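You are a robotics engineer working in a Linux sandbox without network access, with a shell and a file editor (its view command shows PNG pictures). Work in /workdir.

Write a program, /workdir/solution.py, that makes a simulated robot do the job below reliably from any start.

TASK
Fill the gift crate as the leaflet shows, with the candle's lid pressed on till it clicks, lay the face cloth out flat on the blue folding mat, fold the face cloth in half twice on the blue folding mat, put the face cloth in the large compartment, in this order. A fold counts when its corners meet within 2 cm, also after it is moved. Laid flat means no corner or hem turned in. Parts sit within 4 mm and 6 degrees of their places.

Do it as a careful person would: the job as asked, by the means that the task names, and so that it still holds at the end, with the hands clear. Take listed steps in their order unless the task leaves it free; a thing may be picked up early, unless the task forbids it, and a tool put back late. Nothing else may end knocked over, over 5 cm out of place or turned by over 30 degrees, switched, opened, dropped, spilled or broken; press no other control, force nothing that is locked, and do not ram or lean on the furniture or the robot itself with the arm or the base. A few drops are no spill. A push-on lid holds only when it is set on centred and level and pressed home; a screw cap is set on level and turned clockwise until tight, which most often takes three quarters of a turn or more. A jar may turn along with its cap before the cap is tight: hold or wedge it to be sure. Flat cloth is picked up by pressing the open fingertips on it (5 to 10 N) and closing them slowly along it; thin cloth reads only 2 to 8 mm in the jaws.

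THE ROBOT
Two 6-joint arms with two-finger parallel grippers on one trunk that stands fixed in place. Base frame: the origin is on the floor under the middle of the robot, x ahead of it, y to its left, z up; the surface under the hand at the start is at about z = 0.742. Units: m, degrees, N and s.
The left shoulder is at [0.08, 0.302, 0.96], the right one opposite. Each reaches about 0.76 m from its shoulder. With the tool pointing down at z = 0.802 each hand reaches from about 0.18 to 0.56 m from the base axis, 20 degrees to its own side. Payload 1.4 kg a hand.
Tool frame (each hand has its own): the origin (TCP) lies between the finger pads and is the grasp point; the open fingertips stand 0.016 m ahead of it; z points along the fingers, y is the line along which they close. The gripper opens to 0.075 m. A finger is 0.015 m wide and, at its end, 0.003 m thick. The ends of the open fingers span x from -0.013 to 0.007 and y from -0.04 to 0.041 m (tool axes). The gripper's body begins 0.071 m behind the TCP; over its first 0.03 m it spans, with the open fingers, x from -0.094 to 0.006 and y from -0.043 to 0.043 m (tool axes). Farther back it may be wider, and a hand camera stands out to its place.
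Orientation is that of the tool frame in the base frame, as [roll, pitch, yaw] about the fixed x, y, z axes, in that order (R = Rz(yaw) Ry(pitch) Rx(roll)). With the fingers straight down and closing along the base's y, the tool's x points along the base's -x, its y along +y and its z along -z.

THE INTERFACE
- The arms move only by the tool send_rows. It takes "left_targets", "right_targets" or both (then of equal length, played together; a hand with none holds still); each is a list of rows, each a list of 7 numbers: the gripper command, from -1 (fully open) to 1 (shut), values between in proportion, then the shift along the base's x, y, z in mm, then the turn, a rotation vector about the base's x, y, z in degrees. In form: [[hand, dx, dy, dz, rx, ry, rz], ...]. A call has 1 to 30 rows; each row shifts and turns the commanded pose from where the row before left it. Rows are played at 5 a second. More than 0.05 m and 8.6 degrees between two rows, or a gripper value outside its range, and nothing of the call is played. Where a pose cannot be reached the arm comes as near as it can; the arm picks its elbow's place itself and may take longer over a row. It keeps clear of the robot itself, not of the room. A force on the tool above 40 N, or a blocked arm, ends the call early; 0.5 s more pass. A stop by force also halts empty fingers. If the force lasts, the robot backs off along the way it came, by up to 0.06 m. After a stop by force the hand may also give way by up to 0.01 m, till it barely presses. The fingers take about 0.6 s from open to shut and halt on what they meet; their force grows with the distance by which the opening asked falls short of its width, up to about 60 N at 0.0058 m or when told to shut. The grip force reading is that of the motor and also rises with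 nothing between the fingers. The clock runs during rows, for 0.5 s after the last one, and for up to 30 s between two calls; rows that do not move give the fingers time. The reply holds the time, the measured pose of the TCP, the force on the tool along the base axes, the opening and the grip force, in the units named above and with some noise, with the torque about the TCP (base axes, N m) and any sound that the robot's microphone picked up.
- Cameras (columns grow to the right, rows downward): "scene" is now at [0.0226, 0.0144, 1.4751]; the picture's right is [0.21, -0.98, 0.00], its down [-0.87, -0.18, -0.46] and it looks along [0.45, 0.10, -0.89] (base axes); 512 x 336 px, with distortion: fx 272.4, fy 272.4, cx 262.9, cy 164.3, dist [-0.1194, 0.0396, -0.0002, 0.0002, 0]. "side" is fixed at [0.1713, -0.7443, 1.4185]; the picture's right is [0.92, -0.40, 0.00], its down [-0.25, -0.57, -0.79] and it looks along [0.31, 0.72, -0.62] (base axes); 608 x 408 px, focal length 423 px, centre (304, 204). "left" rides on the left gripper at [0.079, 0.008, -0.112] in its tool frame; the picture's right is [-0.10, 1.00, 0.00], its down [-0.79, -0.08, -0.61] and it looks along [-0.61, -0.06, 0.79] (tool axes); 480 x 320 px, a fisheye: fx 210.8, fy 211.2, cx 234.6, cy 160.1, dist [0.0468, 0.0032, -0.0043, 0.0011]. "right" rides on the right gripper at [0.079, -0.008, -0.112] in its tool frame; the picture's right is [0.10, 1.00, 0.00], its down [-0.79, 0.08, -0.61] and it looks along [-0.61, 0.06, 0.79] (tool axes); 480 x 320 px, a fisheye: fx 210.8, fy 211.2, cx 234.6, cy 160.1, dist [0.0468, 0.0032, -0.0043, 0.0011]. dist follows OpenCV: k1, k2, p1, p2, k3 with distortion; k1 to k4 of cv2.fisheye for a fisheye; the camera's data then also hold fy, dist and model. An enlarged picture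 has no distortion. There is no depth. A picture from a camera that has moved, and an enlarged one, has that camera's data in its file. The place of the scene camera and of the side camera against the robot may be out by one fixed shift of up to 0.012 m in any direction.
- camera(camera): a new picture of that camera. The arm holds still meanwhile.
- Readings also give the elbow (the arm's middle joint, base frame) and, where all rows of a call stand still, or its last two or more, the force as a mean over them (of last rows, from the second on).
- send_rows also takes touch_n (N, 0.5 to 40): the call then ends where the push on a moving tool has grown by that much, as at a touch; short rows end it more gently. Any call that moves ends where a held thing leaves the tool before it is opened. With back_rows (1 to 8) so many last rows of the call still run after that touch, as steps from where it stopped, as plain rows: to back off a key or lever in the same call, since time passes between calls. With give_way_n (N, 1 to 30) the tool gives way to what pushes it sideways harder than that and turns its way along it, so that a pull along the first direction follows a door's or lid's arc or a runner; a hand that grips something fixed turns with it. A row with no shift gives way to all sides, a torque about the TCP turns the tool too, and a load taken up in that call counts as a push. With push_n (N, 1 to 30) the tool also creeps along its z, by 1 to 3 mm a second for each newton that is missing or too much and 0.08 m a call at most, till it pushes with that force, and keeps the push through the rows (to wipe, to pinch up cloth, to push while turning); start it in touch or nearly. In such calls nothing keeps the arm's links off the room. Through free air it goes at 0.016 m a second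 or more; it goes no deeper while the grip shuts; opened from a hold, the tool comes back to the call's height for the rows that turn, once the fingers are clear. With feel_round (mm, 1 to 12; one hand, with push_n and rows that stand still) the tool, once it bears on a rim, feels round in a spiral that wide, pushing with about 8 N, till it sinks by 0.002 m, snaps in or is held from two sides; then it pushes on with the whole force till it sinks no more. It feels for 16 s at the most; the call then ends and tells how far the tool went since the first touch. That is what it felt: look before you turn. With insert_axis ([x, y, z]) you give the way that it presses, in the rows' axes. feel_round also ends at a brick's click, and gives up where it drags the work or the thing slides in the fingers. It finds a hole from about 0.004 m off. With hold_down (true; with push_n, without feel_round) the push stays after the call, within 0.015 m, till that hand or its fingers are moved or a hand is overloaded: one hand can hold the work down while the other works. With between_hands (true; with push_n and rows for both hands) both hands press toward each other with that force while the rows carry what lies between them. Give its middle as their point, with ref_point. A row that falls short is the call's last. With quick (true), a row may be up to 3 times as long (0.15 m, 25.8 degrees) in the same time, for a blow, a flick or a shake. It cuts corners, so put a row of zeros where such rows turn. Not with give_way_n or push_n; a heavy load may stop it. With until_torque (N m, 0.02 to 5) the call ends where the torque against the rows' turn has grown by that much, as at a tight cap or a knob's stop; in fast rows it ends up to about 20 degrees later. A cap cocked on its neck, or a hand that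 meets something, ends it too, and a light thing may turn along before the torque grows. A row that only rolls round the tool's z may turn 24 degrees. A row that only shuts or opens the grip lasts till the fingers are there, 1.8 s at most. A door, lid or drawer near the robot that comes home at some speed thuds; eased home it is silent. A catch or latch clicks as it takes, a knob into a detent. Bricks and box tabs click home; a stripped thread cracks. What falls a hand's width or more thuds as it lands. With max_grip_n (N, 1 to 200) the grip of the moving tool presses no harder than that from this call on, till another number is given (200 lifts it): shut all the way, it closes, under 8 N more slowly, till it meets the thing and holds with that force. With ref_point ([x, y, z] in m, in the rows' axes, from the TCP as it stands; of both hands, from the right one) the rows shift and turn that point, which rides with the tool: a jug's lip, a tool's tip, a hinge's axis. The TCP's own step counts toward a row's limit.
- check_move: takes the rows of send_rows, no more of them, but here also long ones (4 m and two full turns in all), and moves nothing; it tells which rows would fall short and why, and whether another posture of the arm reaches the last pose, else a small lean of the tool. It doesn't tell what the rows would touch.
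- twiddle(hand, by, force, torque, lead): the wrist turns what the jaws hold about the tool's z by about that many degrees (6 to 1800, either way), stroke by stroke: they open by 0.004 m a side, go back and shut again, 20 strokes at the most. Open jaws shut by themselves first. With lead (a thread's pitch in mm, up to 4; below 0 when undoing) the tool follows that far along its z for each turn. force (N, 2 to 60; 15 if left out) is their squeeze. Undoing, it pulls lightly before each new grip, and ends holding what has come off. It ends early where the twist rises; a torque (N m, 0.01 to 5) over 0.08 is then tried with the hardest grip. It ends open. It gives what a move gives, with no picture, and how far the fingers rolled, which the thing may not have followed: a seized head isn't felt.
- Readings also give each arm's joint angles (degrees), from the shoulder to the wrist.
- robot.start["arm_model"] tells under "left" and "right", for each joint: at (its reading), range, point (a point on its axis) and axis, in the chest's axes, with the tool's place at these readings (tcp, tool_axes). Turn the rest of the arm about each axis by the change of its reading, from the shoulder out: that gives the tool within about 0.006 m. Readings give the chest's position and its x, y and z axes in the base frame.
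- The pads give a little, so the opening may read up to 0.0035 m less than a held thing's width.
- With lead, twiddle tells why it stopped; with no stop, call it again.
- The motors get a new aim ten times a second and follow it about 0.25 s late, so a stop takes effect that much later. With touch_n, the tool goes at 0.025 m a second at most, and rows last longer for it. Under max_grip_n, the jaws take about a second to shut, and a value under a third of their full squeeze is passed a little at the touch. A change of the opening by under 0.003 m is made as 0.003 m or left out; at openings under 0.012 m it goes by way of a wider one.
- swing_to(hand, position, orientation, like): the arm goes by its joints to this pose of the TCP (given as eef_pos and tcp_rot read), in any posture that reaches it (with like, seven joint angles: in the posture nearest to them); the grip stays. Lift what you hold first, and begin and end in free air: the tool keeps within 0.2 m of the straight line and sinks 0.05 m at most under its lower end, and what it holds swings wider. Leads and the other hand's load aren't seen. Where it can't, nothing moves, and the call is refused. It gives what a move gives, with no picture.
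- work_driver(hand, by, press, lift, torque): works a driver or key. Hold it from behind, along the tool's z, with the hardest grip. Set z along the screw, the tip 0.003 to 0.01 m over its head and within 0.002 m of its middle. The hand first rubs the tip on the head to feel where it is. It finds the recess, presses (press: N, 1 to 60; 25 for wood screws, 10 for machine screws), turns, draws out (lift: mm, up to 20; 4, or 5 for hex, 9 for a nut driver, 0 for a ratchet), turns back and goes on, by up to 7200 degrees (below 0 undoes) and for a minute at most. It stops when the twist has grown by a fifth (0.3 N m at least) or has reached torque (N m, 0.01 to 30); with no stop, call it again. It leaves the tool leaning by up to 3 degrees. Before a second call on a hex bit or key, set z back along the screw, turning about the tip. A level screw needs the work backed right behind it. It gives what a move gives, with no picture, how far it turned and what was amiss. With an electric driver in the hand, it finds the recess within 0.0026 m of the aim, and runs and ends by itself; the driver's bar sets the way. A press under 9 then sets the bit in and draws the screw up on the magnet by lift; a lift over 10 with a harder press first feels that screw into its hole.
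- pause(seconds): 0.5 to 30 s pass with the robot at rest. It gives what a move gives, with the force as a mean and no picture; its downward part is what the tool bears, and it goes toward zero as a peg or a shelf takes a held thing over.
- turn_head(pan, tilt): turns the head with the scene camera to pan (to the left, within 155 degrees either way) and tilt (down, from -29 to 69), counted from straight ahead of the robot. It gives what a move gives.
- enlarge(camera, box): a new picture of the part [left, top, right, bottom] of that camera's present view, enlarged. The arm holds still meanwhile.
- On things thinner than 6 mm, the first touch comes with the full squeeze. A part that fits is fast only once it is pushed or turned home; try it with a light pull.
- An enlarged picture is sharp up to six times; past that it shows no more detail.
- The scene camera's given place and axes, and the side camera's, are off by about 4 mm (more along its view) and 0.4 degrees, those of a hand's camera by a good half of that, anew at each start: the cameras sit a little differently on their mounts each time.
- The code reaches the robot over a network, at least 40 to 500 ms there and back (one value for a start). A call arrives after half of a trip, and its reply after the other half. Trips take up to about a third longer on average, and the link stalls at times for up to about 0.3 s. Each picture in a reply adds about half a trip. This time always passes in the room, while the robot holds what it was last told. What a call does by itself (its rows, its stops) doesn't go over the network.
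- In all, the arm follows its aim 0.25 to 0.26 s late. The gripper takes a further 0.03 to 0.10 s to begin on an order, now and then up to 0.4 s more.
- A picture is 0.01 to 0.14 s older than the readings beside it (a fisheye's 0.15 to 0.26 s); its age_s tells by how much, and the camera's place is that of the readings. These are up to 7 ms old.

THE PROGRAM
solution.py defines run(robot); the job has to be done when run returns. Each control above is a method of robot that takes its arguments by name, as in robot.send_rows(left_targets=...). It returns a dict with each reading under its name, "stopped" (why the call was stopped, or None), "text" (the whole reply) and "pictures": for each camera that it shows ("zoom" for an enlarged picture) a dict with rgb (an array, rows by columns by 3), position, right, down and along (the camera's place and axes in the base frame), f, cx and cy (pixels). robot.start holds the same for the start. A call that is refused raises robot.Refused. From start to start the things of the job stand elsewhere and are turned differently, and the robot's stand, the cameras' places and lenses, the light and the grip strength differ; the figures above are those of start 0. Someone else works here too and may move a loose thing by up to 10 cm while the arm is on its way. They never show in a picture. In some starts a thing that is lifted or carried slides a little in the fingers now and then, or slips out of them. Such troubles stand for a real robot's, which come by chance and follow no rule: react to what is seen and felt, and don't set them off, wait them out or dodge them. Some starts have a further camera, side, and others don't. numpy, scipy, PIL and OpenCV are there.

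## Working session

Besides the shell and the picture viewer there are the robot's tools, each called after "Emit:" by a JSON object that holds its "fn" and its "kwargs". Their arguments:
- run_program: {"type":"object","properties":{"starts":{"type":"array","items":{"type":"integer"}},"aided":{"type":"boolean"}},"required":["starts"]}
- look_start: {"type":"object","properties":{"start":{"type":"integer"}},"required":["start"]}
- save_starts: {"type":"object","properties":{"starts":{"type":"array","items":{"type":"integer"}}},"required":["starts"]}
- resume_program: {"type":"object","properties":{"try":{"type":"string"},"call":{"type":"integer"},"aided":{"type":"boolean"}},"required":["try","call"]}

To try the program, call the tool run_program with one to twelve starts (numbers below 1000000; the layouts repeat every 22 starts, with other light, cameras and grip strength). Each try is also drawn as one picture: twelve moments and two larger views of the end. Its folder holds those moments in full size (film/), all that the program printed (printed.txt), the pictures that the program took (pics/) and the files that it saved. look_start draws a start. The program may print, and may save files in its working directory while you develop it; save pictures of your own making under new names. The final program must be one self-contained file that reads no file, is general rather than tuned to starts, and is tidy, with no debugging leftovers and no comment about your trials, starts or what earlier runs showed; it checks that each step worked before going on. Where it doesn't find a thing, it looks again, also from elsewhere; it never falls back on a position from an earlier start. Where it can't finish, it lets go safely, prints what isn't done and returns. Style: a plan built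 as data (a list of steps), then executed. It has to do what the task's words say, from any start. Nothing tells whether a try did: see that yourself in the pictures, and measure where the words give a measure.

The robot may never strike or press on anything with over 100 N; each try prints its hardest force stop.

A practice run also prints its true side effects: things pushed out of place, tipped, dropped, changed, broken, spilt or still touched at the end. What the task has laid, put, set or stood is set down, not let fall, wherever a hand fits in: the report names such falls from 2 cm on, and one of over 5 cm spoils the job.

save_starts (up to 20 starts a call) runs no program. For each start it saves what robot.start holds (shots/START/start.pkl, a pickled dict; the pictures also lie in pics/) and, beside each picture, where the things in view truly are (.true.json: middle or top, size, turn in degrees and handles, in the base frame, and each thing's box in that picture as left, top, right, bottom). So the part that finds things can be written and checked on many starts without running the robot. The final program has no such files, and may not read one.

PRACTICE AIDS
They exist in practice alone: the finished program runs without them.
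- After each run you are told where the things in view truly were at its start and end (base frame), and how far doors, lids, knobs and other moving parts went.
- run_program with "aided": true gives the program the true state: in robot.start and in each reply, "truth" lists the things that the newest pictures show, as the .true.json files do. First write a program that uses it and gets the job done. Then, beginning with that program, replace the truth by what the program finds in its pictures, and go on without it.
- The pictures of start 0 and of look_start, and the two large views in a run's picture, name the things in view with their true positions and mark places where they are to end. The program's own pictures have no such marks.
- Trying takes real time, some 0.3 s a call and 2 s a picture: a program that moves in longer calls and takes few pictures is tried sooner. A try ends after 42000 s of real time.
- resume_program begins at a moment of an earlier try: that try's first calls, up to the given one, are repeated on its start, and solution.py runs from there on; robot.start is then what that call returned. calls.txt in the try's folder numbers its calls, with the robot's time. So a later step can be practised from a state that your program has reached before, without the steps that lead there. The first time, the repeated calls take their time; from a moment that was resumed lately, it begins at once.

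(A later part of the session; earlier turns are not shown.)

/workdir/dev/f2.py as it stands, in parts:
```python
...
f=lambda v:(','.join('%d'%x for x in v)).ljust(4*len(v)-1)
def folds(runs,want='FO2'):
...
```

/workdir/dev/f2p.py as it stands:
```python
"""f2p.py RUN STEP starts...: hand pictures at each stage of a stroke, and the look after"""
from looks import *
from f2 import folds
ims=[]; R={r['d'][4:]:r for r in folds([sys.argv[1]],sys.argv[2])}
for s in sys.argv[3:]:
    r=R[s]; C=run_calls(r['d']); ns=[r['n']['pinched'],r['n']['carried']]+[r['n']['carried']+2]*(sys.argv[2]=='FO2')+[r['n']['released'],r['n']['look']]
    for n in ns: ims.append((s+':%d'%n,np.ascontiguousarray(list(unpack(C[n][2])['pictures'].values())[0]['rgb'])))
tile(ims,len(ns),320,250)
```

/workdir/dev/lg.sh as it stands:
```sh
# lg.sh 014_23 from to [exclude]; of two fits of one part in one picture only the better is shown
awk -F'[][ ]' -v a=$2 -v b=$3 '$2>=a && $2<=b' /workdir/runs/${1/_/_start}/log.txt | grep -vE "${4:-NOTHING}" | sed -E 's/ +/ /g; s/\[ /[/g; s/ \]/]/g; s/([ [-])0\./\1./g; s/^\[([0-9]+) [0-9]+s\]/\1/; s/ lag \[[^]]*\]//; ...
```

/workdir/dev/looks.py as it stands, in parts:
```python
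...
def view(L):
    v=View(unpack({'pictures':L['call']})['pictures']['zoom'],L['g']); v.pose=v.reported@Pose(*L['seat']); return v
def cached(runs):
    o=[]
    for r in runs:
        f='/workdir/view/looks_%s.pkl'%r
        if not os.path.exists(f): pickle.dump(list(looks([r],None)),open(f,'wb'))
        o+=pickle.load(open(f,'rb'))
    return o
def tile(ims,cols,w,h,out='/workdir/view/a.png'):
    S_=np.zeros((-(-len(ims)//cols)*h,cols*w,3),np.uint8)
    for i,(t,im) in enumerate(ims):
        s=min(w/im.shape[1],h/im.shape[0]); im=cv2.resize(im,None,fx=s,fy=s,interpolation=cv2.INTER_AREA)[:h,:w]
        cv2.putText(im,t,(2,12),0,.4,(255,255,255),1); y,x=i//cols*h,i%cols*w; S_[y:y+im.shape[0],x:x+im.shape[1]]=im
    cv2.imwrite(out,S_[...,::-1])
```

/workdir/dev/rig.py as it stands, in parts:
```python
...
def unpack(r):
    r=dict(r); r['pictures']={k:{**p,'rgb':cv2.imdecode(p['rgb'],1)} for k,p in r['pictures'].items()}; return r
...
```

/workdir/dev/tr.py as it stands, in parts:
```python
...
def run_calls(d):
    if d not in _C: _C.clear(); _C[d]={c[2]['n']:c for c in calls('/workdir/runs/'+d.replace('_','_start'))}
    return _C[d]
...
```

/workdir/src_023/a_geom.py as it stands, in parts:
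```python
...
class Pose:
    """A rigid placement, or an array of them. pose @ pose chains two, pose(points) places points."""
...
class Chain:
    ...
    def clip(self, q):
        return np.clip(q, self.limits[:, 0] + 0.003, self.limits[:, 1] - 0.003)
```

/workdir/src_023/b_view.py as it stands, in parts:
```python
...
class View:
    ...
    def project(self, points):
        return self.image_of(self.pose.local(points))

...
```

View /workdir/view/a.png

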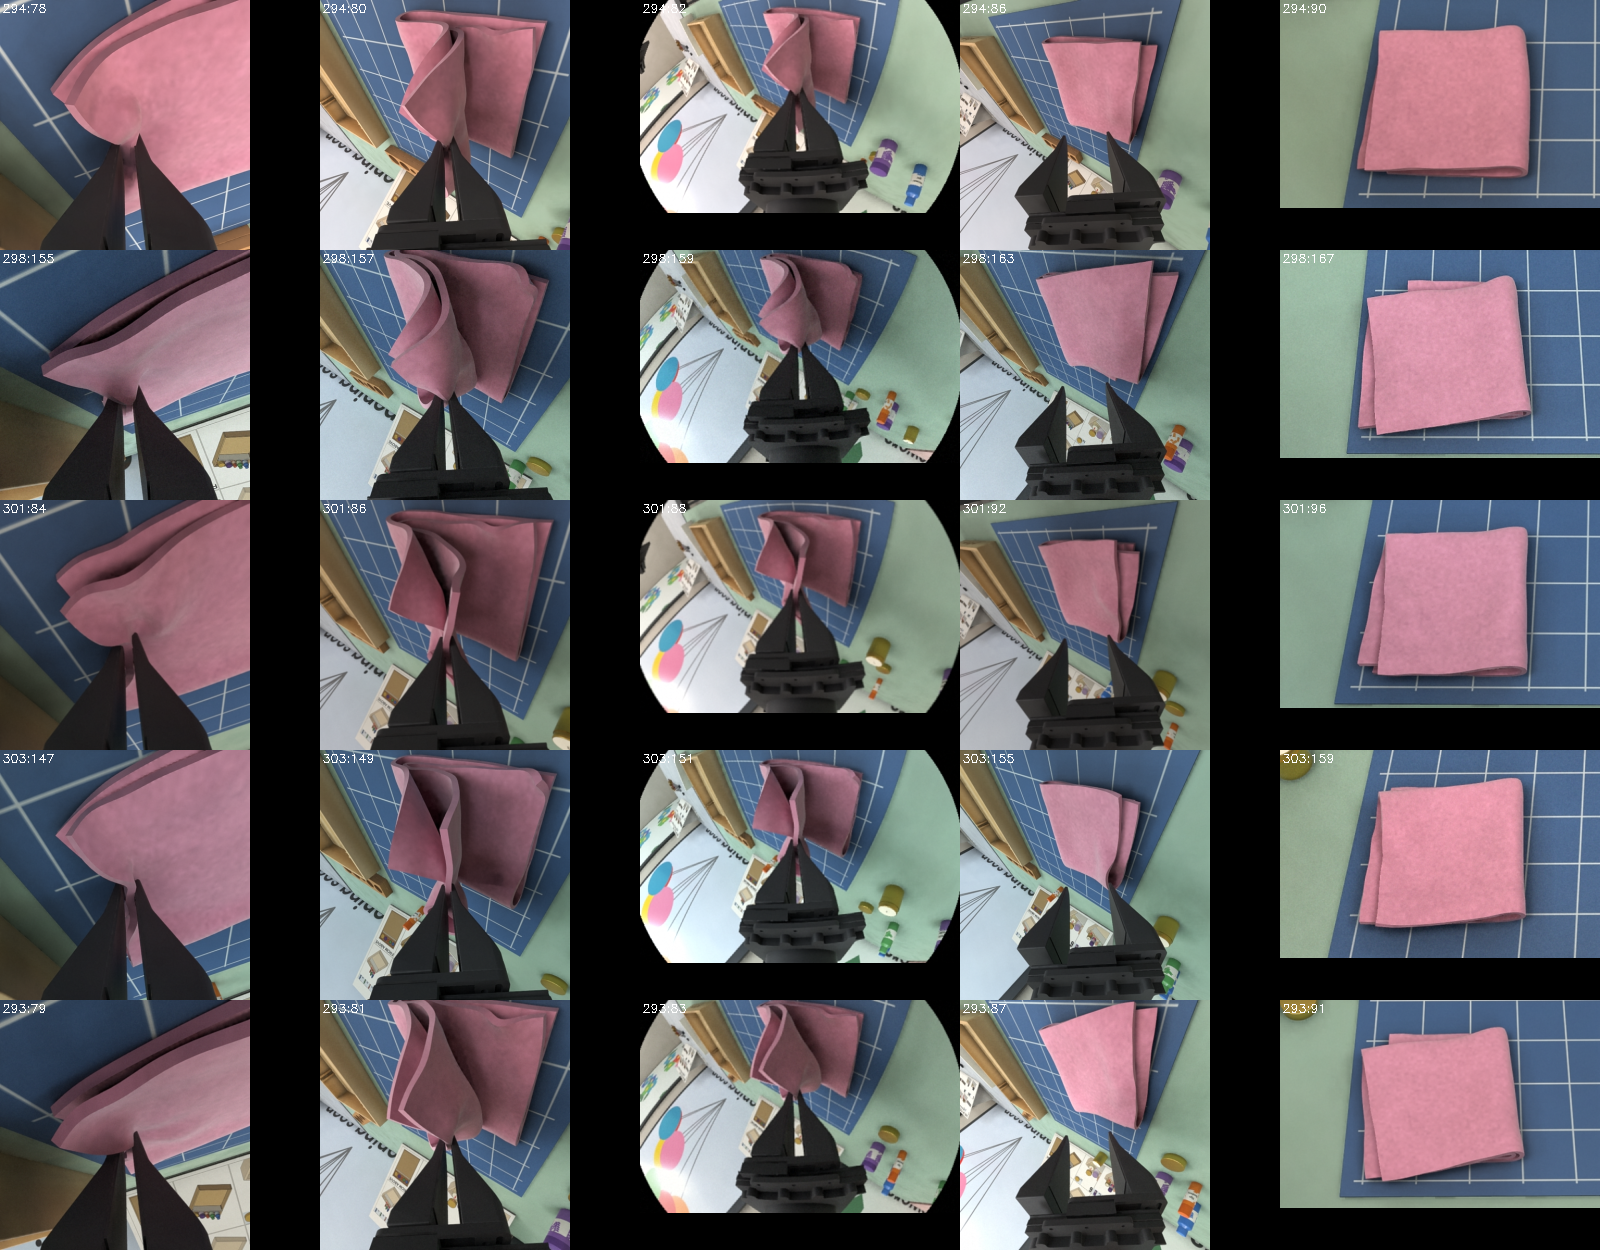

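```bash
cd /workdir/dev; python - <<'E'
from f2 import *
for r in folds(['021','022','023']):
    A0,B0,C0,D0=r['before']; p=re.findall(r'\[.*?\]',r['plan']); anc=np.array(eval(p[0])); A,B,C,D=r['look']; t=r['tip_lined'][0]; tp=r['tip_pinched'][0]; tc=r['tip_carried'][0]
    if np.abs(B-A).max()>60: continue
    Ap=r['pinched'][0]; Ac=r['carried'][0]
    print(r['d'][4:],r['plan'][0],r['plan'].split()[4].ljust(11),'o',r['o_pinched'][0],r['o_carried'][0],'tip-anchor',f((tp[:2]-anc)),'z',tp[2],'free',(Ap-tp)[1],'B-tp',f(r['pinched'][1]-tp),'C-tp',f(r['pinched'][2]-tp),'C0-B0',f((C0-B0)[:2]),'| tc-A',f(tc-Ac),'| B-t',f((B-t)[:2]),'C-t',f((C-t)[:2]),'x0',(B0-A0+Ap-tp)[0])
E
```

```text
227 l -103/-17/40 o 4.8 2.9 tip-anchor 4,-17   z 10 free 271 B-tp -22,-1,3    C-tp -27,1,10    C0-B0 -4,3    | tc-A 23,-53,49   | B-t -38,7   C-t -32,20  x0 -38
228 l -101/-14/25 o 6.5 5.3 tip-anchor 4,-16   z 9 free 263 B-tp -23,-6,-2   C-tp -22,-4,11   C0-B0 4,0     | tc-A 29,-51,51   | B-t -38,4   C-t -28,20  x0 -37
233 r -98/-15/17  o 5.4 4.8 tip-anchor 6,-10   z 0 free 264 B-tp -13,2,9     C-tp -29,-4,18   C0-B0 -14,0   | tc-A 21,-51,44   | B-t -11,5   C-t -24,21  x0 -27
235 l -90/-14/17  o 4.1 3.8 tip-anchor 3,-12   z 7 free 260 B-tp -18,-11,-3  C-tp -28,-5,8    C0-B0 0,7     | tc-A 29,-48,52   | B-t -31,4   C-t -28,20  x0 -35
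238 l -102/-14/25 o 4.8 4.4 tip-anchor 1,-11   z 10 free 261 B-tp -60,-13,-7  C-tp -51,-15,19  C0-B0 0,-3    | tc-A 64,-51,51   | B-t -70,5   C-t -63,26  x0 -69
241 l -102/-17/47 o 3.6 3.2 tip-anchor 10,-17  z 14 free 274 B-tp -26,0,-3    C-tp -33,0,2     C0-B0 -6,2    | tc-A 25,-53,50   | B-t -52,5   C-t -46,22  x0 -37
243 r -103/-17/24 o 3.6 3.5 tip-anchor 13,-7   z 7 free 270 B-tp -72,-7,8    C-tp -80,-5,16   C0-B0 -7,5    | tc-A 65,-50,50   | B-t -70,-1  C-t -80,4   x0 -81
252 l -101/-14/40 o 4.6 4.6 tip-anchor 7,-20   z 11 free 265 B-tp -24,-3,4    C-tp -24,3,9     C0-B0 1,4     | tc-A 18,-65,50   | B-t -35,12  C-t -28,23  x0 -39
265 l -103/-13/47 o 5.3 4.8 tip-anchor 2,-18   z 9 free 264 B-tp -47,-13,-2  C-tp -48,-7,6    C0-B0 1,9     | tc-A 60,-28,75   | B-t -69,20  C-t -59,30  x0 -59
269 r -86/-13/10  o 4.1 3.7 tip-anchor 1,-8    z 3 free 249 B-tp -40,-26,0   C-tp -46,-17,10  C0-B0 -1,8    | tc-A 65,-16,73   | B-t -51,23  C-t -46,33  x0 -56
270 l -100/-13/25 o 4.5 3.3 tip-anchor -1,-11  z 8 free 252 B-tp -40,-20,-4  C-tp -39,-14,13  C0-B0 3,5     | tc-A 59,-22,74   | B-t -67,14  C-t -49,32  x0 -56
280 r -97/-13/32  o 5.0 4.7 tip-anchor 2,-8    z 9 free 247 B-tp -38,-26,-6  C-tp -37,-10,25  C0-B0 11,1    | tc-A 58,-27,77   | B-t -62,24  C-t -50,36  x0 -55
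283 l -102/-13/40 o 3.7 3.7 tip-anchor 3,-16   z 11 free 263 B-tp -47,-13,-1  C-tp -46,-8,7    C0-B0 3,3     | tc-A 59,-23,74   | B-t -67,17  C-t -56,27  x0 -61
286 l -94/-13/9   o 6.3 3.0 tip-anchor -2,-13  z 6 free 253 B-tp -39,-23,0   C-tp -46,-19,11  C0-B0 -1,4    | tc-A 61,-32,73   | B-t -65,20  C-t -58,35  x0 -51
287 r -96/-13/32  o 6.3 4.3 tip-anchor 2,-6    z 9 free 254 B-tp -34,-14,16  C-tp -35,-12,23  C0-B0 -1,1    | tc-A 52,-48,79   | B-t -61,15  C-t -57,31  x0 -61
291 r -94/-13/10  o 6.3 3.6 tip-anchor 2,-7    z 4 free 251 B-tp -42,-23,4   C-tp -44,-22,14  C0-B0 -1,1    | tc-A 54,-47,71   | B-t -53,6   C-t -44,32  x0 -56
293 l -99/-13/40  o 5.2 5.0 tip-anchor 7,-21   z 11 free 261 B-tp -47,-15,-7  C-tp -55,-13,9   C0-B0 -7,2    | tc-A 59,-32,79   | B-t -78,18  C-t -74,34  x0 -60
294 l -99/-13/17  o 7.4 6.2 tip-anchor -1,-12  z 7 free 254 B-tp -41,-21,0   C-tp -46,-14,19  C0-B0 0,3     | tc-A 57,-34,74   | B-t -60,38  C-t -54,48  x0 -55
296 l -101/-13/40 o 6.7 3.5 tip-anchor 4,-18   z 10 free 254 B-tp -49,-13,-7  C-tp -51,-11,-1  C0-B0 -3,0    | tc-A 57,-26,72   | B-t -72,17  C-t -62,37  x0 -60
298 l -99/-13/40  o 5.8 4.1 tip-anchor 6,-13   z 11 free 258 B-tp -46,-18,-8  C-tp -48,-21,-3  C0-B0 -2,-2   | tc-A 49,-34,74   | B-t -73,33  C-t -64,52  x0 -59
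301 l -98/-13/17  o 5.4 4.8 tip-anchor 2,-15   z 6 free 258 B-tp -46,-17,-3  C-tp -42,-18,14  C0-B0 3,-1    | tc-A 57,-37,73   | B-t -65,11  C-t -53,32  x0 -58
302 r -104/-13/32 o 7.0 3.2 tip-anchor 6,-6    z 5 free 254 B-tp -44,-19,-2  C-tp -54,-19,3   C0-B0 -9,3    | tc-A 49,-50,73   | B-t -58,6   C-t -60,27  x0 -60
303 l -96/-13/17  o 6.8 3.6 tip-anchor -1,-15  z 7 free 258 B-tp -43,-17,-1  C-tp -49,-11,11  C0-B0 0,5     | tc-A 56,-35,76   | B-t -63,6   C-t -58,24  x0 -55
304 l -99/-13/17  o 4.3 3.6 tip-anchor 4,-14   z 6 free 253 B-tp -47,-18,-3  C-tp -45,-11,17  C0-B0 1,3     | tc-A 61,-31,75   | B-t -66,20  C-t -56,37  x0 -61
```

```bash
cd /workdir/dev
python - <<'E'
from f2 import *
for r in folds(['023'],'FO1'):
    A0,B0,C0,D0=r['before']; A,B,C,D=r['look']; t=r['tip_lined']; p=r['plan'].split()
    print(r['d'][4:],p[4],p[9],p[15],p[-1],'o',r['o_pinched'],r['o_carried'],'A',f((A-A0)[:2]),f((B-B0)[:2]),r['shift'][-2:],'t-A',f(t[0]-A),f(t[1]-B),'D-t',f((D-t[0])[:2]),f((C-t[1])[:2]))
E
bash lg.sh 023_296 131 152 'travel|CHECK' | cut -c1-200 | head -30; bash lg.sh 023_287 173 196 'CHECK' | cut -c1-220 | head -30
```

```text
286 47/-8/25 -25/10/17 -35/-8/17 34/0/25 o [3.0, 3.0] [2.6, 3.0] A -8,-2   11,-1   [[0, -2], [5, -1]] t-A 16,-10,13   5,12,9      D-t -15,7   -6,-8  
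287 49/-8/40 -30/29/10 -57/-8/25 30/29/2 o [3.0, 3.0] [2.5, 3.0] A -3,-2   9,-1    [[4, -1], [4, 0]] t-A 12,-13,13   6,15,14     D-t -15,9   -7,-14 
291 52/-8/32 -36/10/32 -42/-8/10 23/0/10 o [3.3, 2.7] [3.0, 2.4] A -1,-5   11,-3   [[3, -4], [8, -1]] t-A 12,-11,14   9,14,10     D-t -14,7   -10,-13
293 50/-8/40 -38/29/2 -56/-8/25 32/29/2 o [2.5, 2.5] [2.3, 2.5] A -3,-10  20,-9   [[2, -7], [14, -8]] t-A 11,-14,14   5,17,13     D-t -11,9   -12,-15
294 51/-8/25 -37/20/2 -55/-8/17 33/20/10 o [2.2, 2.8] [2.2, 2.5] A 1,0     5,2     [[4, -2], [4, 1]] t-A 11,-14,12   9,11,10     D-t -10,9   -9,-8  
296 51/-8/40 -28/29/10 -55/-8/25 32/29/10 o [2.9, 2.9] [2.6, 2.6] A -4,-3   8,-3    [[0, -2], [5, -2]] t-A 9,-12,15    7,12,11     D-t -12,8   -10,-12
298 51/-8/32 -33/20/17 -36/-8/17 37/20/2 o [2.9, 3.2] [2.6, 2.9] A 2,-1    10,4    [[7, -2], [9, 0]] t-A 12,-12,12   7,10,9      D-t -12,10  -7,-8  
298 51/-8/32 -33/20/10 -43/-8/17 36/20/10 o [3.2, 2.6] [2.9, 2.6] A 12,-1   6,2     [[11, -3], [8, 0]] t-A 6,-12,12    12,11,12    D-t -10,5   -14,-13
299 65/-8/47 -43/29/2 -86/-9/40 42/29/-12 o [2.3, 2.5] [2.3, 2.5] A 6,-2    -1,2    [[7, 2], [4, -2]] t-A 9,-24,17    17,20,14    D-t -37,15  -38,-28
301 51/-8/32 -27/20/2 -55/-8/17 32/20/10 o [2.8, 2.2] [2.4, 2.0] A -1,0    7,0     [[4, 0], [5, 2]] t-A 12,-15,11   10,16,13    D-t -14,8   -7,-17 
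302 53/-8/40 -36/29/10 -68/-8/25 39/29/-4 o [3.1, 2.9] [2.6, 2.7] A 9,1     2,3     [[7, 0], [5, 1]] t-A 5,-16,13    12,14,12    D-t -13,6   -21,-11
303 51/-8/25 -24/10/2 -53/-8/25 36/20/10 o [2.5, 2.5] [2.4, 2.4] A 4,-5    12,-4   [[5, -6], [9, -3]] t-A 10,-14,14   8,15,14     D-t -2,8    -6,-15 
303 53/-8/25 -25/20/2 -35/-8/40 35/29/10 o [3.4, 2.4] [3.1, 2.4] A 6,-3    16,-4   [[7, -4], [14, -2]] t-A 8,-14,14    9,15,13     D-t -9,10   -9,-10 
304 52/-8/25 -36/20/10 -55/-8/17 34/20/17 o [2.4, 2.4] [2.4, 2.2] A 4,-1    9,0     [[5, -2], [6, 2]] t-A 7,-15,12    7,16,12     D-t -9,12   -9,-14 
304 53/-8/25 -36/20/2 -39/-8/32 34/20/10 o [2.9, 2.2] [2.6, 1.9] A 1,-2    12,-3   [[1, -1], [9, 1]] t-A 6,-10,12    8,16,13     D-t -3,5    -7,-13 
131 CLOTH look [[-4, -4, 3], [-193, 168, -17], [-201, 164, -11], [-166, 16, 19]] top 36 open .4
131 quad [[-210, 158], [-201, -18], [-68, -83], [-5, -3]] area .43 corners [(-4, -4, .0), (-199, 164, .1)]
131 by_one_corner Nip len 283
131 PERFORM l 1.0 [-201, 128] 84/-5/-5 > [-139, -74, 7] 42/0/25
133 shift [-3, 2]
138 pinched l o 2.3 F [-2 3 2] tip [-212, 139, 0]
139 CLOTH pinched [[-7, 2, 3], [-193, 175, -18], [-220, 142, -5], [-174, 24, 19]] top 36 open .39
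141 carried l o 2.0 F [-2 6 11] tip [-136, -69, 11]
142 CLOTH carried [[-198, -77, -251], [-193, 100, -90], [-137, -57, 5], [-186, 83, -36]] top 29 open .16
144 released l o 45.8 F [1 - -2] tip [-139, -74, 55]
145 CLOTH released [[-152, -102, -738], [-181, 30, -739], [-155, 0, -733], [-161, 55, -732]] top -667 open .27
146 FIND crate
148 crate q .93 [ - -.1] .0° err [.8 -.3 -1.6] yaw .0 lean .0/0
150 CLOTH look [[-152, -102, -738], [-181, 30, -739], [-155, 0, -733], [-161, 55, -732]] top -666 open .27
150 quad [[933, 1591], [761, 1226], [871, 1284], [1147, 1680]] area .90 corners [(1147, 1680, 1.6), (761, 1226, 1.5)]
150 by_diagonal len 596
150 FIND crate
151 crate q .93 [.1  -] .0° err [.9 -.3 -1.6] yaw .0 lean .0/0
173 CLOTH look [[47, 52, 3], [161, -86, 10], [-117, -82, 3], [-127, 143, 11]] top 32 open .82
173 quad [[-122, 143], [-115, -81], [165, -86], [141, 88]] area .81 corners [(-122, 143, 1.1), (-115, -81, .0), (166, -85, .1)]
173 by_two_corners len 367
173 PERFORM l .9 [-94, 121] 147/-5/2 > [115, 115, 12] -125/29/40 | r 1.5 [-87, -58] -148/-5/2 > [115, -123, 12] 124/14/32
174 travel l [.357 .051 .829] m 39.3 o .046
174 travel r [.365 -.152 .829] m 27.4 o .046
175 shift [-4, -1]
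176 shift [-2, 1]
181 ! send_rows stopped in row 6 (left hand): the arm was blocked (arm near the other arm); the commanded pose is now the measured
182 grip {'left': (0.0, .0035, 37.1), 'right': (0.0, .0035, 53.7)}
182 pinched l o 3.5 F [ -1 5] tip [-104, 128, 2] | r o 3.5 F [1 1 4] tip [-93, -64, 4]
184 CLOTH pinched [[47, 52, 3], [152, -90, 10], [-94, -64, 6], [-108, 124, 17]] top 30 open .8
185 ! send_rows None ['left hand out of reach, approached as far as the arm can: row 1 (row 1: the arm would meet the other arm; s
187 ! send_rows None ['left hand out of reach, approached as far as the arm can: row 1 (row 1: the arm would meet the other arm; s
187 PRINT face cloth: out of reach
188 grip {'left': (0.046, .0462, .0), 'right': (0.046, .046, .1)}
189 ! send_rows None ['left hand out of reach, approached as far as the arm can: row 4 (row 4: the arm would meet the other arm; s
189 PRINT Could not lay the face cloth out flat on the mat: the robot refused swing_to: it found no way there; nothing moved
189 FREE_HANDS
191 ! send_rows None ['left hand out of reach, approached as far as the arm can: row 1 (row 1: the arm would meet the other arm; s
191 PRINT Could not clear the hands: the robot refused swing_to: it found no way there; nothing moved
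191 SPREAD
191 FIND crate
193 crate q .92 [-  -] .0° err [.8 -.2 -1.3] yaw .0 lean .0/0
195 CLOTH look [[47, 52, 3], [152, -90, 10], [-121, -84, 3], [-126, 146, 10]] top 31 open .83
195 quad [[-121, 147], [-118, -83], [157, -90], [141, 87]] area .83 corners [(-121, 147, .3), (-118, -83, .0), (157, -90, .1)]
195 by_two_corners len 365
195 PERFORM l 1.0 [-93, 124] 149/-5/2 > [115, 115, 12] -125/29/40 | r 1.5 [-91, -60] -148/-5/2 > [115, -123, 12] 124/14/32
196 travel l [.358 .055 .829] m 40.9 o .0432
196 travel r [.361 -.154 .829] m 27.4 o .046
```

```bash
cd /workdir/dev; cat > seq.py <<'E'
"""seq.py RUN cols start:from ...: head looks in a row"""
from looks import *
Ls=cached([sys.argv[1]]); ims=[]; cols=int(sys.argv[2])
for a in sys.argv[3:]:
    s,n=a.split(':'); S_=[L for L in Ls if L['d'].endswith('_'+s) and L['n']>=int(n)]
    for L in (S_+[None]*cols)[:cols]:
        if L is None: ims.append(('',np.zeros((10,10,3),np.uint8))); continue
        v=view(L); im=np.ascontiguousarray(np.uint8(np.clip(v.rgb*255,0,255)))
        for k,p in zip('0123',v.project(Pose(*L['mat'])(L['c']/1000))): p=tuple(int(x) for x in p); cv2.circle(im,p,6,(255,255,0),2); cv2.putText(im,k,(p[0]+6,p[1]),0,.8,(255,255,0),2)
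        ims.append((s+' '+L['step']+':'+str(L['n']),im))
tile(ims,cols,1500//cols,190)
E
python seq.py 023 5 287:129 291:123 293:126 294:130 296:114 301:118 302:135
```

```text
(no output)
```

View /workdir/view/a.png

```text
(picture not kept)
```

```bash
cd /workdir/dev; bash lg.sh 023_299 49 70 'CHECK|grip \{|crate' | cut -c1-210; bash lg.sh 021_233 44 62 'CHECK|grip \{|crate' | cut -c1-210 | grep -A8 'FOLD 1' | tail -8;  sed -n 1,75p ../src/e_plan.py; grep -n "def travel" -A48 ../src/f_bench.py
```

```text
49 CLOTH look [[-132, 151, 3], [-141, -126, 4], [129, -138, 13], [140, 125, 13]] top 13 open 1.0
49 quad [[-130, 149], [-140, -125], [137, -139], [147, 126]] area 1.00 corners [(147, 125, .1), (-130, 149, .1), (-140, -125, .1),
49 FOLD 1
49 PERFORM l 4.3 [134, 111] 65/-8/47 > [-125, 135, 15] -43/29/2 | r 7.1 [126, -122] -86/-9/40 > [-132, -111, 15] 42/29/-12
50 travel l [.667 .03 .826] m 1.7 o .0277
50 travel r [.653 -.234 .827] m 20.8 o .0245
52 shift [5, -4]
53 shift [2, 0]
58 pinched l o 2.3 F [ 1 -] tip [142, 111, 6] | r o 2.5 F [4 -1 1] tip [133, -127, 5]
60 CLOTH pinched [[-125, 150, 3], [-136, -126, 4], [136, -128, 10], [139, 115, 19]] top 19 open 1.0
61 carried l o 2.3 F [1 -4 -1] tip [-91, 122, 45] | r o 2.5 F [2 4 -1] tip [-96, -106, 43]
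63 CLOTH carried [[-125, 150, 3], [-137, -125, 4], [-101, -99, 43], [-100, 120, 56]] top 60 open .48
65 shift [7, 2]
66 shift [4, -2]
67 lined l o 2.3 F [ -3 3] tip [-117, 125, 20] | r o 2.5 F [1 2 2] tip [-125, -104, 17]
69 released l o 46.2 F [- - -2] tip [-127, 155, 77] | r o 46.0 F [-  -1] tip [-131, -132, 79]
49 PERFORM l 4.5 [135, 118] 66/-10/47 > [-121, 137, 15] -42/29/2 | r 7.3 [128, -126] -86/-10/47 > [-130, -112, 15] 42/29/-12
50 travel l [.652 .05 .826] m 3.4 o .0235
50 travel r [.641 -.221 .826] m 31.0 o .0218
51 shift [3, -3]
52 shift [0, -1]
56 pinched l o 2.0 F [2  2] tip [147, 116, 2] | r o 2.0 F [3  ] tip [135, -131, 2]
58 CLOTH pinched [[-125, 150, 3], [-136, -126, 4], [139, -130, 5], [143, 121, 11]] top 13 open 1.0
59 carried l o 2.0 F [3 -3 -1] tip [-85, 129, 52] | r o 2.0 F [2 2 -1] tip [-95, -109, 48]


# ---------------------------------------------------------------- planning

TIP = np.array([0.003, 0.0, 0.0145])
TRUNK_X, TRUNK_Z = 0.168, 0.9

# sections of a finger in the tool's axes, in millimetres: z, front x, back x, thickness
FINGER = ((14.5, 6, -3, 2.5), (9, 7, -8.5, 4), (4, 7, -13, 5), (-3, 7, -20, 6), (-11, 7, -27, 8),
          (-20, 9, -36, 11), (-30, 11, -46, 17), (-40, 14, -60, 24), (-55, 18, -88, 31))


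def hand_balls(hand):
    """Balls that cover the shut hand: their centres, their radii, and how they move as the jaws open."""
    balls = [(x, side * thick / 2, z, thick / 2, side / 2) for z, front, back, thick in FINGER
             for x in np.linspace(back + thick / 2.5, front - thick / 2.5, 5) for side in (-1, 1)]
    balls += [(-44 + 40 * np.cos(angle), 38 * np.sin(angle), -81, 10, 0) for angle in np.arange(14) * np.pi / 7]
    balls += [(-44, 0, z, 34, 0) for z in (-105, -145, -185)] + [(x, 0, -126, 9, 0) for x in (10, 35, 60)]
    balls += [(84, y - 8 * SIDE[hand], -124, 15, 0) for y in (-7, 7)]
    balls = np.array(balls, float)
    centres = balls[:, :3] / 1000
    return centres, balls[:, 3] / 1000 + 0.025 * np.maximum(norm(centres) - 0.03, 0), balls[:, 4:] * EY


HAND_BALLS = {hand: hand_balls(hand) for hand in HANDS}


def gaps_to(things, points, radii):
    """How far each ball is from the nearest of the things, up to 0.03."""
    radii = np.broadcast_to(radii, points.shape[:-1])
    gaps = np.full(radii.shape, 0.03)
    for thing in things:
        near = (np.abs(thing.pose.local(points) - thing.middle) - thing.half).max(-1) < radii + 0.03
        gaps[near] = np.minimum(gaps[near], thing.distance(points[near]) - radii[near])
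    return gaps


def hand_clearance(arm, poses, widths, things):
    """For each tool pose, the least gap of the fingers to the things, and of the rest of the hand also to table and trunk."""
    centres, radii, opens = HAND_BALLS[arm.hand]
    points = poses(centres + np.reshape(widths, (-1, 1, 1)) * opens)
    gaps, ends = gaps_to(things, points, radii), centres[:, 2] > -0.025
    x, z = points[..., 0] - arm.errors[9], points[..., 2]
    room = np.minimum(z - MAT_Z, np.maximum(x - TRUNK_X, z - TRUNK_Z)) - radii
    return gaps[:, ends].min(1), np.minimum(gaps, room)[:, ~ends].min(1)


def awkwardness(arm, poses, widths, things, rise):
    """A cost for each tool pose: infinite where the arm can't hold it and rise from it, or the hand has no room."""
    margin = np.minimum(arm.margin(poses), arm.margin(poses.raised(rise)))
    costs, fine = np.full(len(margin), np.inf), margin > 0.3
    if fine.any():
        poses = poses[fine]
        fingers, body = hand_clearance(arm, poses, np.broadcast_to(widths, fine.shape)[fine], things)
        twist = np.abs(arm.chain.inverse(poses)[0] - arm.chain.limits.mean(1))[:, 4:].sum(1)
        costs[fine] = np.where((fingers > -0.001) & (body > -0.002), 0, np.inf) + 0.25 * twist ** 2 + (
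            np.exp(-margin[fine, None] / (4, 16)).sum(1) * 2 + 4 * np.exp(-fingers / 0.002) + 6 * np.exp(-body / 0.006))
    return costs


def fingertips_at(point, heading, tilt, roll=0.0):
    """The tool's pose with the fingertips at the point, set forward so that the pads bear right above it."""
    axes = attitude(heading, tilt, roll)
    return Pose(point + 0.00019 * np.clip(tilt - 21, -34, 34) * direction(heading) - axes @ TIP, axes)


@dataclass
class Hold:
    """The tool's pose and tilt in a part's frame, the width between the jaws, and how much wider they may open."""
    tool: Pose
    tilt: float
    width: float
    spare: float
    cost: float

80:    def travel(self, targets, widths=None, ease=0):
81-        """Takes the hands over everything to their targets; a hand with no target is parked."""
82-        paths = {}
83-        for hand, arm in self.arms.items():
84-            target = targets.get(hand, PARKED[hand])
85-            if hand in targets or norm(target.p - arm.aim.p) > 0.01:
86-                paths[hand] = plan_way(arm, target, self.things(arm.load))
87-        stopped = paths and self.rig.move(paths, ease=ease, widths=widths)
88-        if stopped:
89-            raise Failed(f"a hand was stopped on its way: {stopped}")
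90-
91-    def hover(self, arm, pose, width=None):
92-        """Takes the hand to the pose and lets it come to rest there."""
93-        self.travel({arm.hand: pose}, {arm.hand: arm.width if width is None else width}, ease=4)
94-        self.rig.come_to_rest(arm)
95-
96-    def settle(self, part, pose):
97-        """Notes the part's pose; what is seated in it goes along."""
98-        for other in self.parts.values():
99-            if other.seated_in is part:
100-                self.settle(other, pose @ part.pose.inv() @ other.pose)
101-        part.pose = pose
102-
103-    def close_look(self, part, poses, leeway=None):
104-        """The best sighting of the part near one of the poses in an enlarged picture from the head."""
105-        view = self.rig.look("scene", poses[0](part.hull), 0.035)
106-        leeway = doubt(5, 1, 0, 4 * part.shows_yaw(poses[0])) if leeway is None else leeway
107-        return best_of(track(view, part, pose, leeway, self.things()) for pose in poses)
108-
109-    def accept(self, part, sighting, least=LIKELY):
110-        """Notes where the part is if the sighting is good enough; returns whether it is."""
111-        good = sighting is not None and sighting.quality > least
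112-        if good:
113-            self.settle(part, sighting.pose)
114-        return good
115-
116-    def tiles(self, x=0.12):
117-        return [self.rig.look("scene", self.mat([(x, y + 0.2, 0), (x, y - 0.2, 0), (x + 0.24, y, 0.03), (x - 0.27, y, 0)]))
118-                for y in (0.38, 0, -0.38)]
119-
120-    def outlooks(self):
121-        """Sets of pictures of the table: from the head, from the head turned to each side, and from the hands."""
122-        self.travel({})
123-        yield self.tiles()
124-        yield self.tiles(0.36 - self.mat.p[0]) + [self.rig.look("scene")]
125-        for hand, side in SIDE.items():
126-            self.travel({hand: Pose((0.36, 0.05 * side, 0.95), attitude(0, 20))})
127-            self.rig.turn_head(35 * side, HEAD_TILT)
128-            views = [self.rig.look("scene", (x, 0.58 * side, TABLE_Z), 0.16) for x in (0.35, 0.65)]
```

```bash
cd /workdir/dev; for s in 299 293 287; do grep -m8 -E 'CLOTH (carried|released)|lined' ../runs/023_start$s/log.txt | sed -n 3,5p | cut -c1-170; done; python - <<'E'
from looks import *
from f2 import folds
ims=[]; R={}
for r in folds(['021','023'],'FO1'): R.setdefault(r['d'][4:],r)
for s in('299','233','293'):
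    r=R[s]; C=run_calls(r['d']); N=r['n']
    for n in(N['pinched']-1,N['pinched'],N['carried']-1,N['carried'],N['look']): ims.append((s+':%d'%n,np.ascontiguousarray(list(unpack(C[n][2])['pictures'].values())[0]['rgb'])))
    print(s,[len(C[n][1].get('left_targets',[])) for n in range(N['pinched'],N['released'])])
tile(ims,5,300,230)
E
```

```text
[63 108s]  CLOTH carried [[-125, 150, 3], [-137, -125, 4], [-101, -99, 43], [-100, 120, 56]] top 60 open 0.48
[67 114s]   lined l o 2.3 F [ 0. -3.  3.] tip [-117, 125, 20] | r o 2.5 F [1. 2. 2.] tip [-125, -104, 17]
[71 118s]  CLOTH released [[-126, 149, 3], [-142, -124, 3], [-163, -132, 3], [-154, 140, 3]] top 18 open 0.54
[60 96s]  CLOTH carried [[-128, 143, 3], [-127, -131, 4], [-99, -110, 53], [-93, 132, 57]] top 57 open 0.52
[64 101s]   lined l o 2.2 F [-2. -0.  2.] tip [-123, 129, 17] | r o 2.5 F [-0.  1.  1.] tip [-118, -116, 16]
[68 105s]  CLOTH released [[-134, 143, 3], [-123, -133, 3], [-130, -131, 9], [-134, 138, 10]] top 17 open 0.5
[58 80s]  CLOTH carried [[-119, 157, 3], [-135, -119, 4], [-97, -109, 53], [-90, 139, 52]] top 54 open 0.52
[62 84s]   lined l o 2.5 F [1. 0. 2.] tip [-116, 144, 16] | r o 3.0 F [-0. -0.  1.] tip [-128, -104, 17]
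[66 88s]  CLOTH released [[-128, 157, 3], [-134, -119, 3], [-135, -118, 9], [-131, 153, 9]] top 14 open 0.51
299 [0, 28, 0, 0, 0, 0, 0, 8, 6, 5, 0]
233 [0, 29, 0, 0, 0, 0, 0, 7, 6, 5, 0]
293 [0, 21, 0, 0, 0, 0, 0, 9, 6, 7, 0]
```

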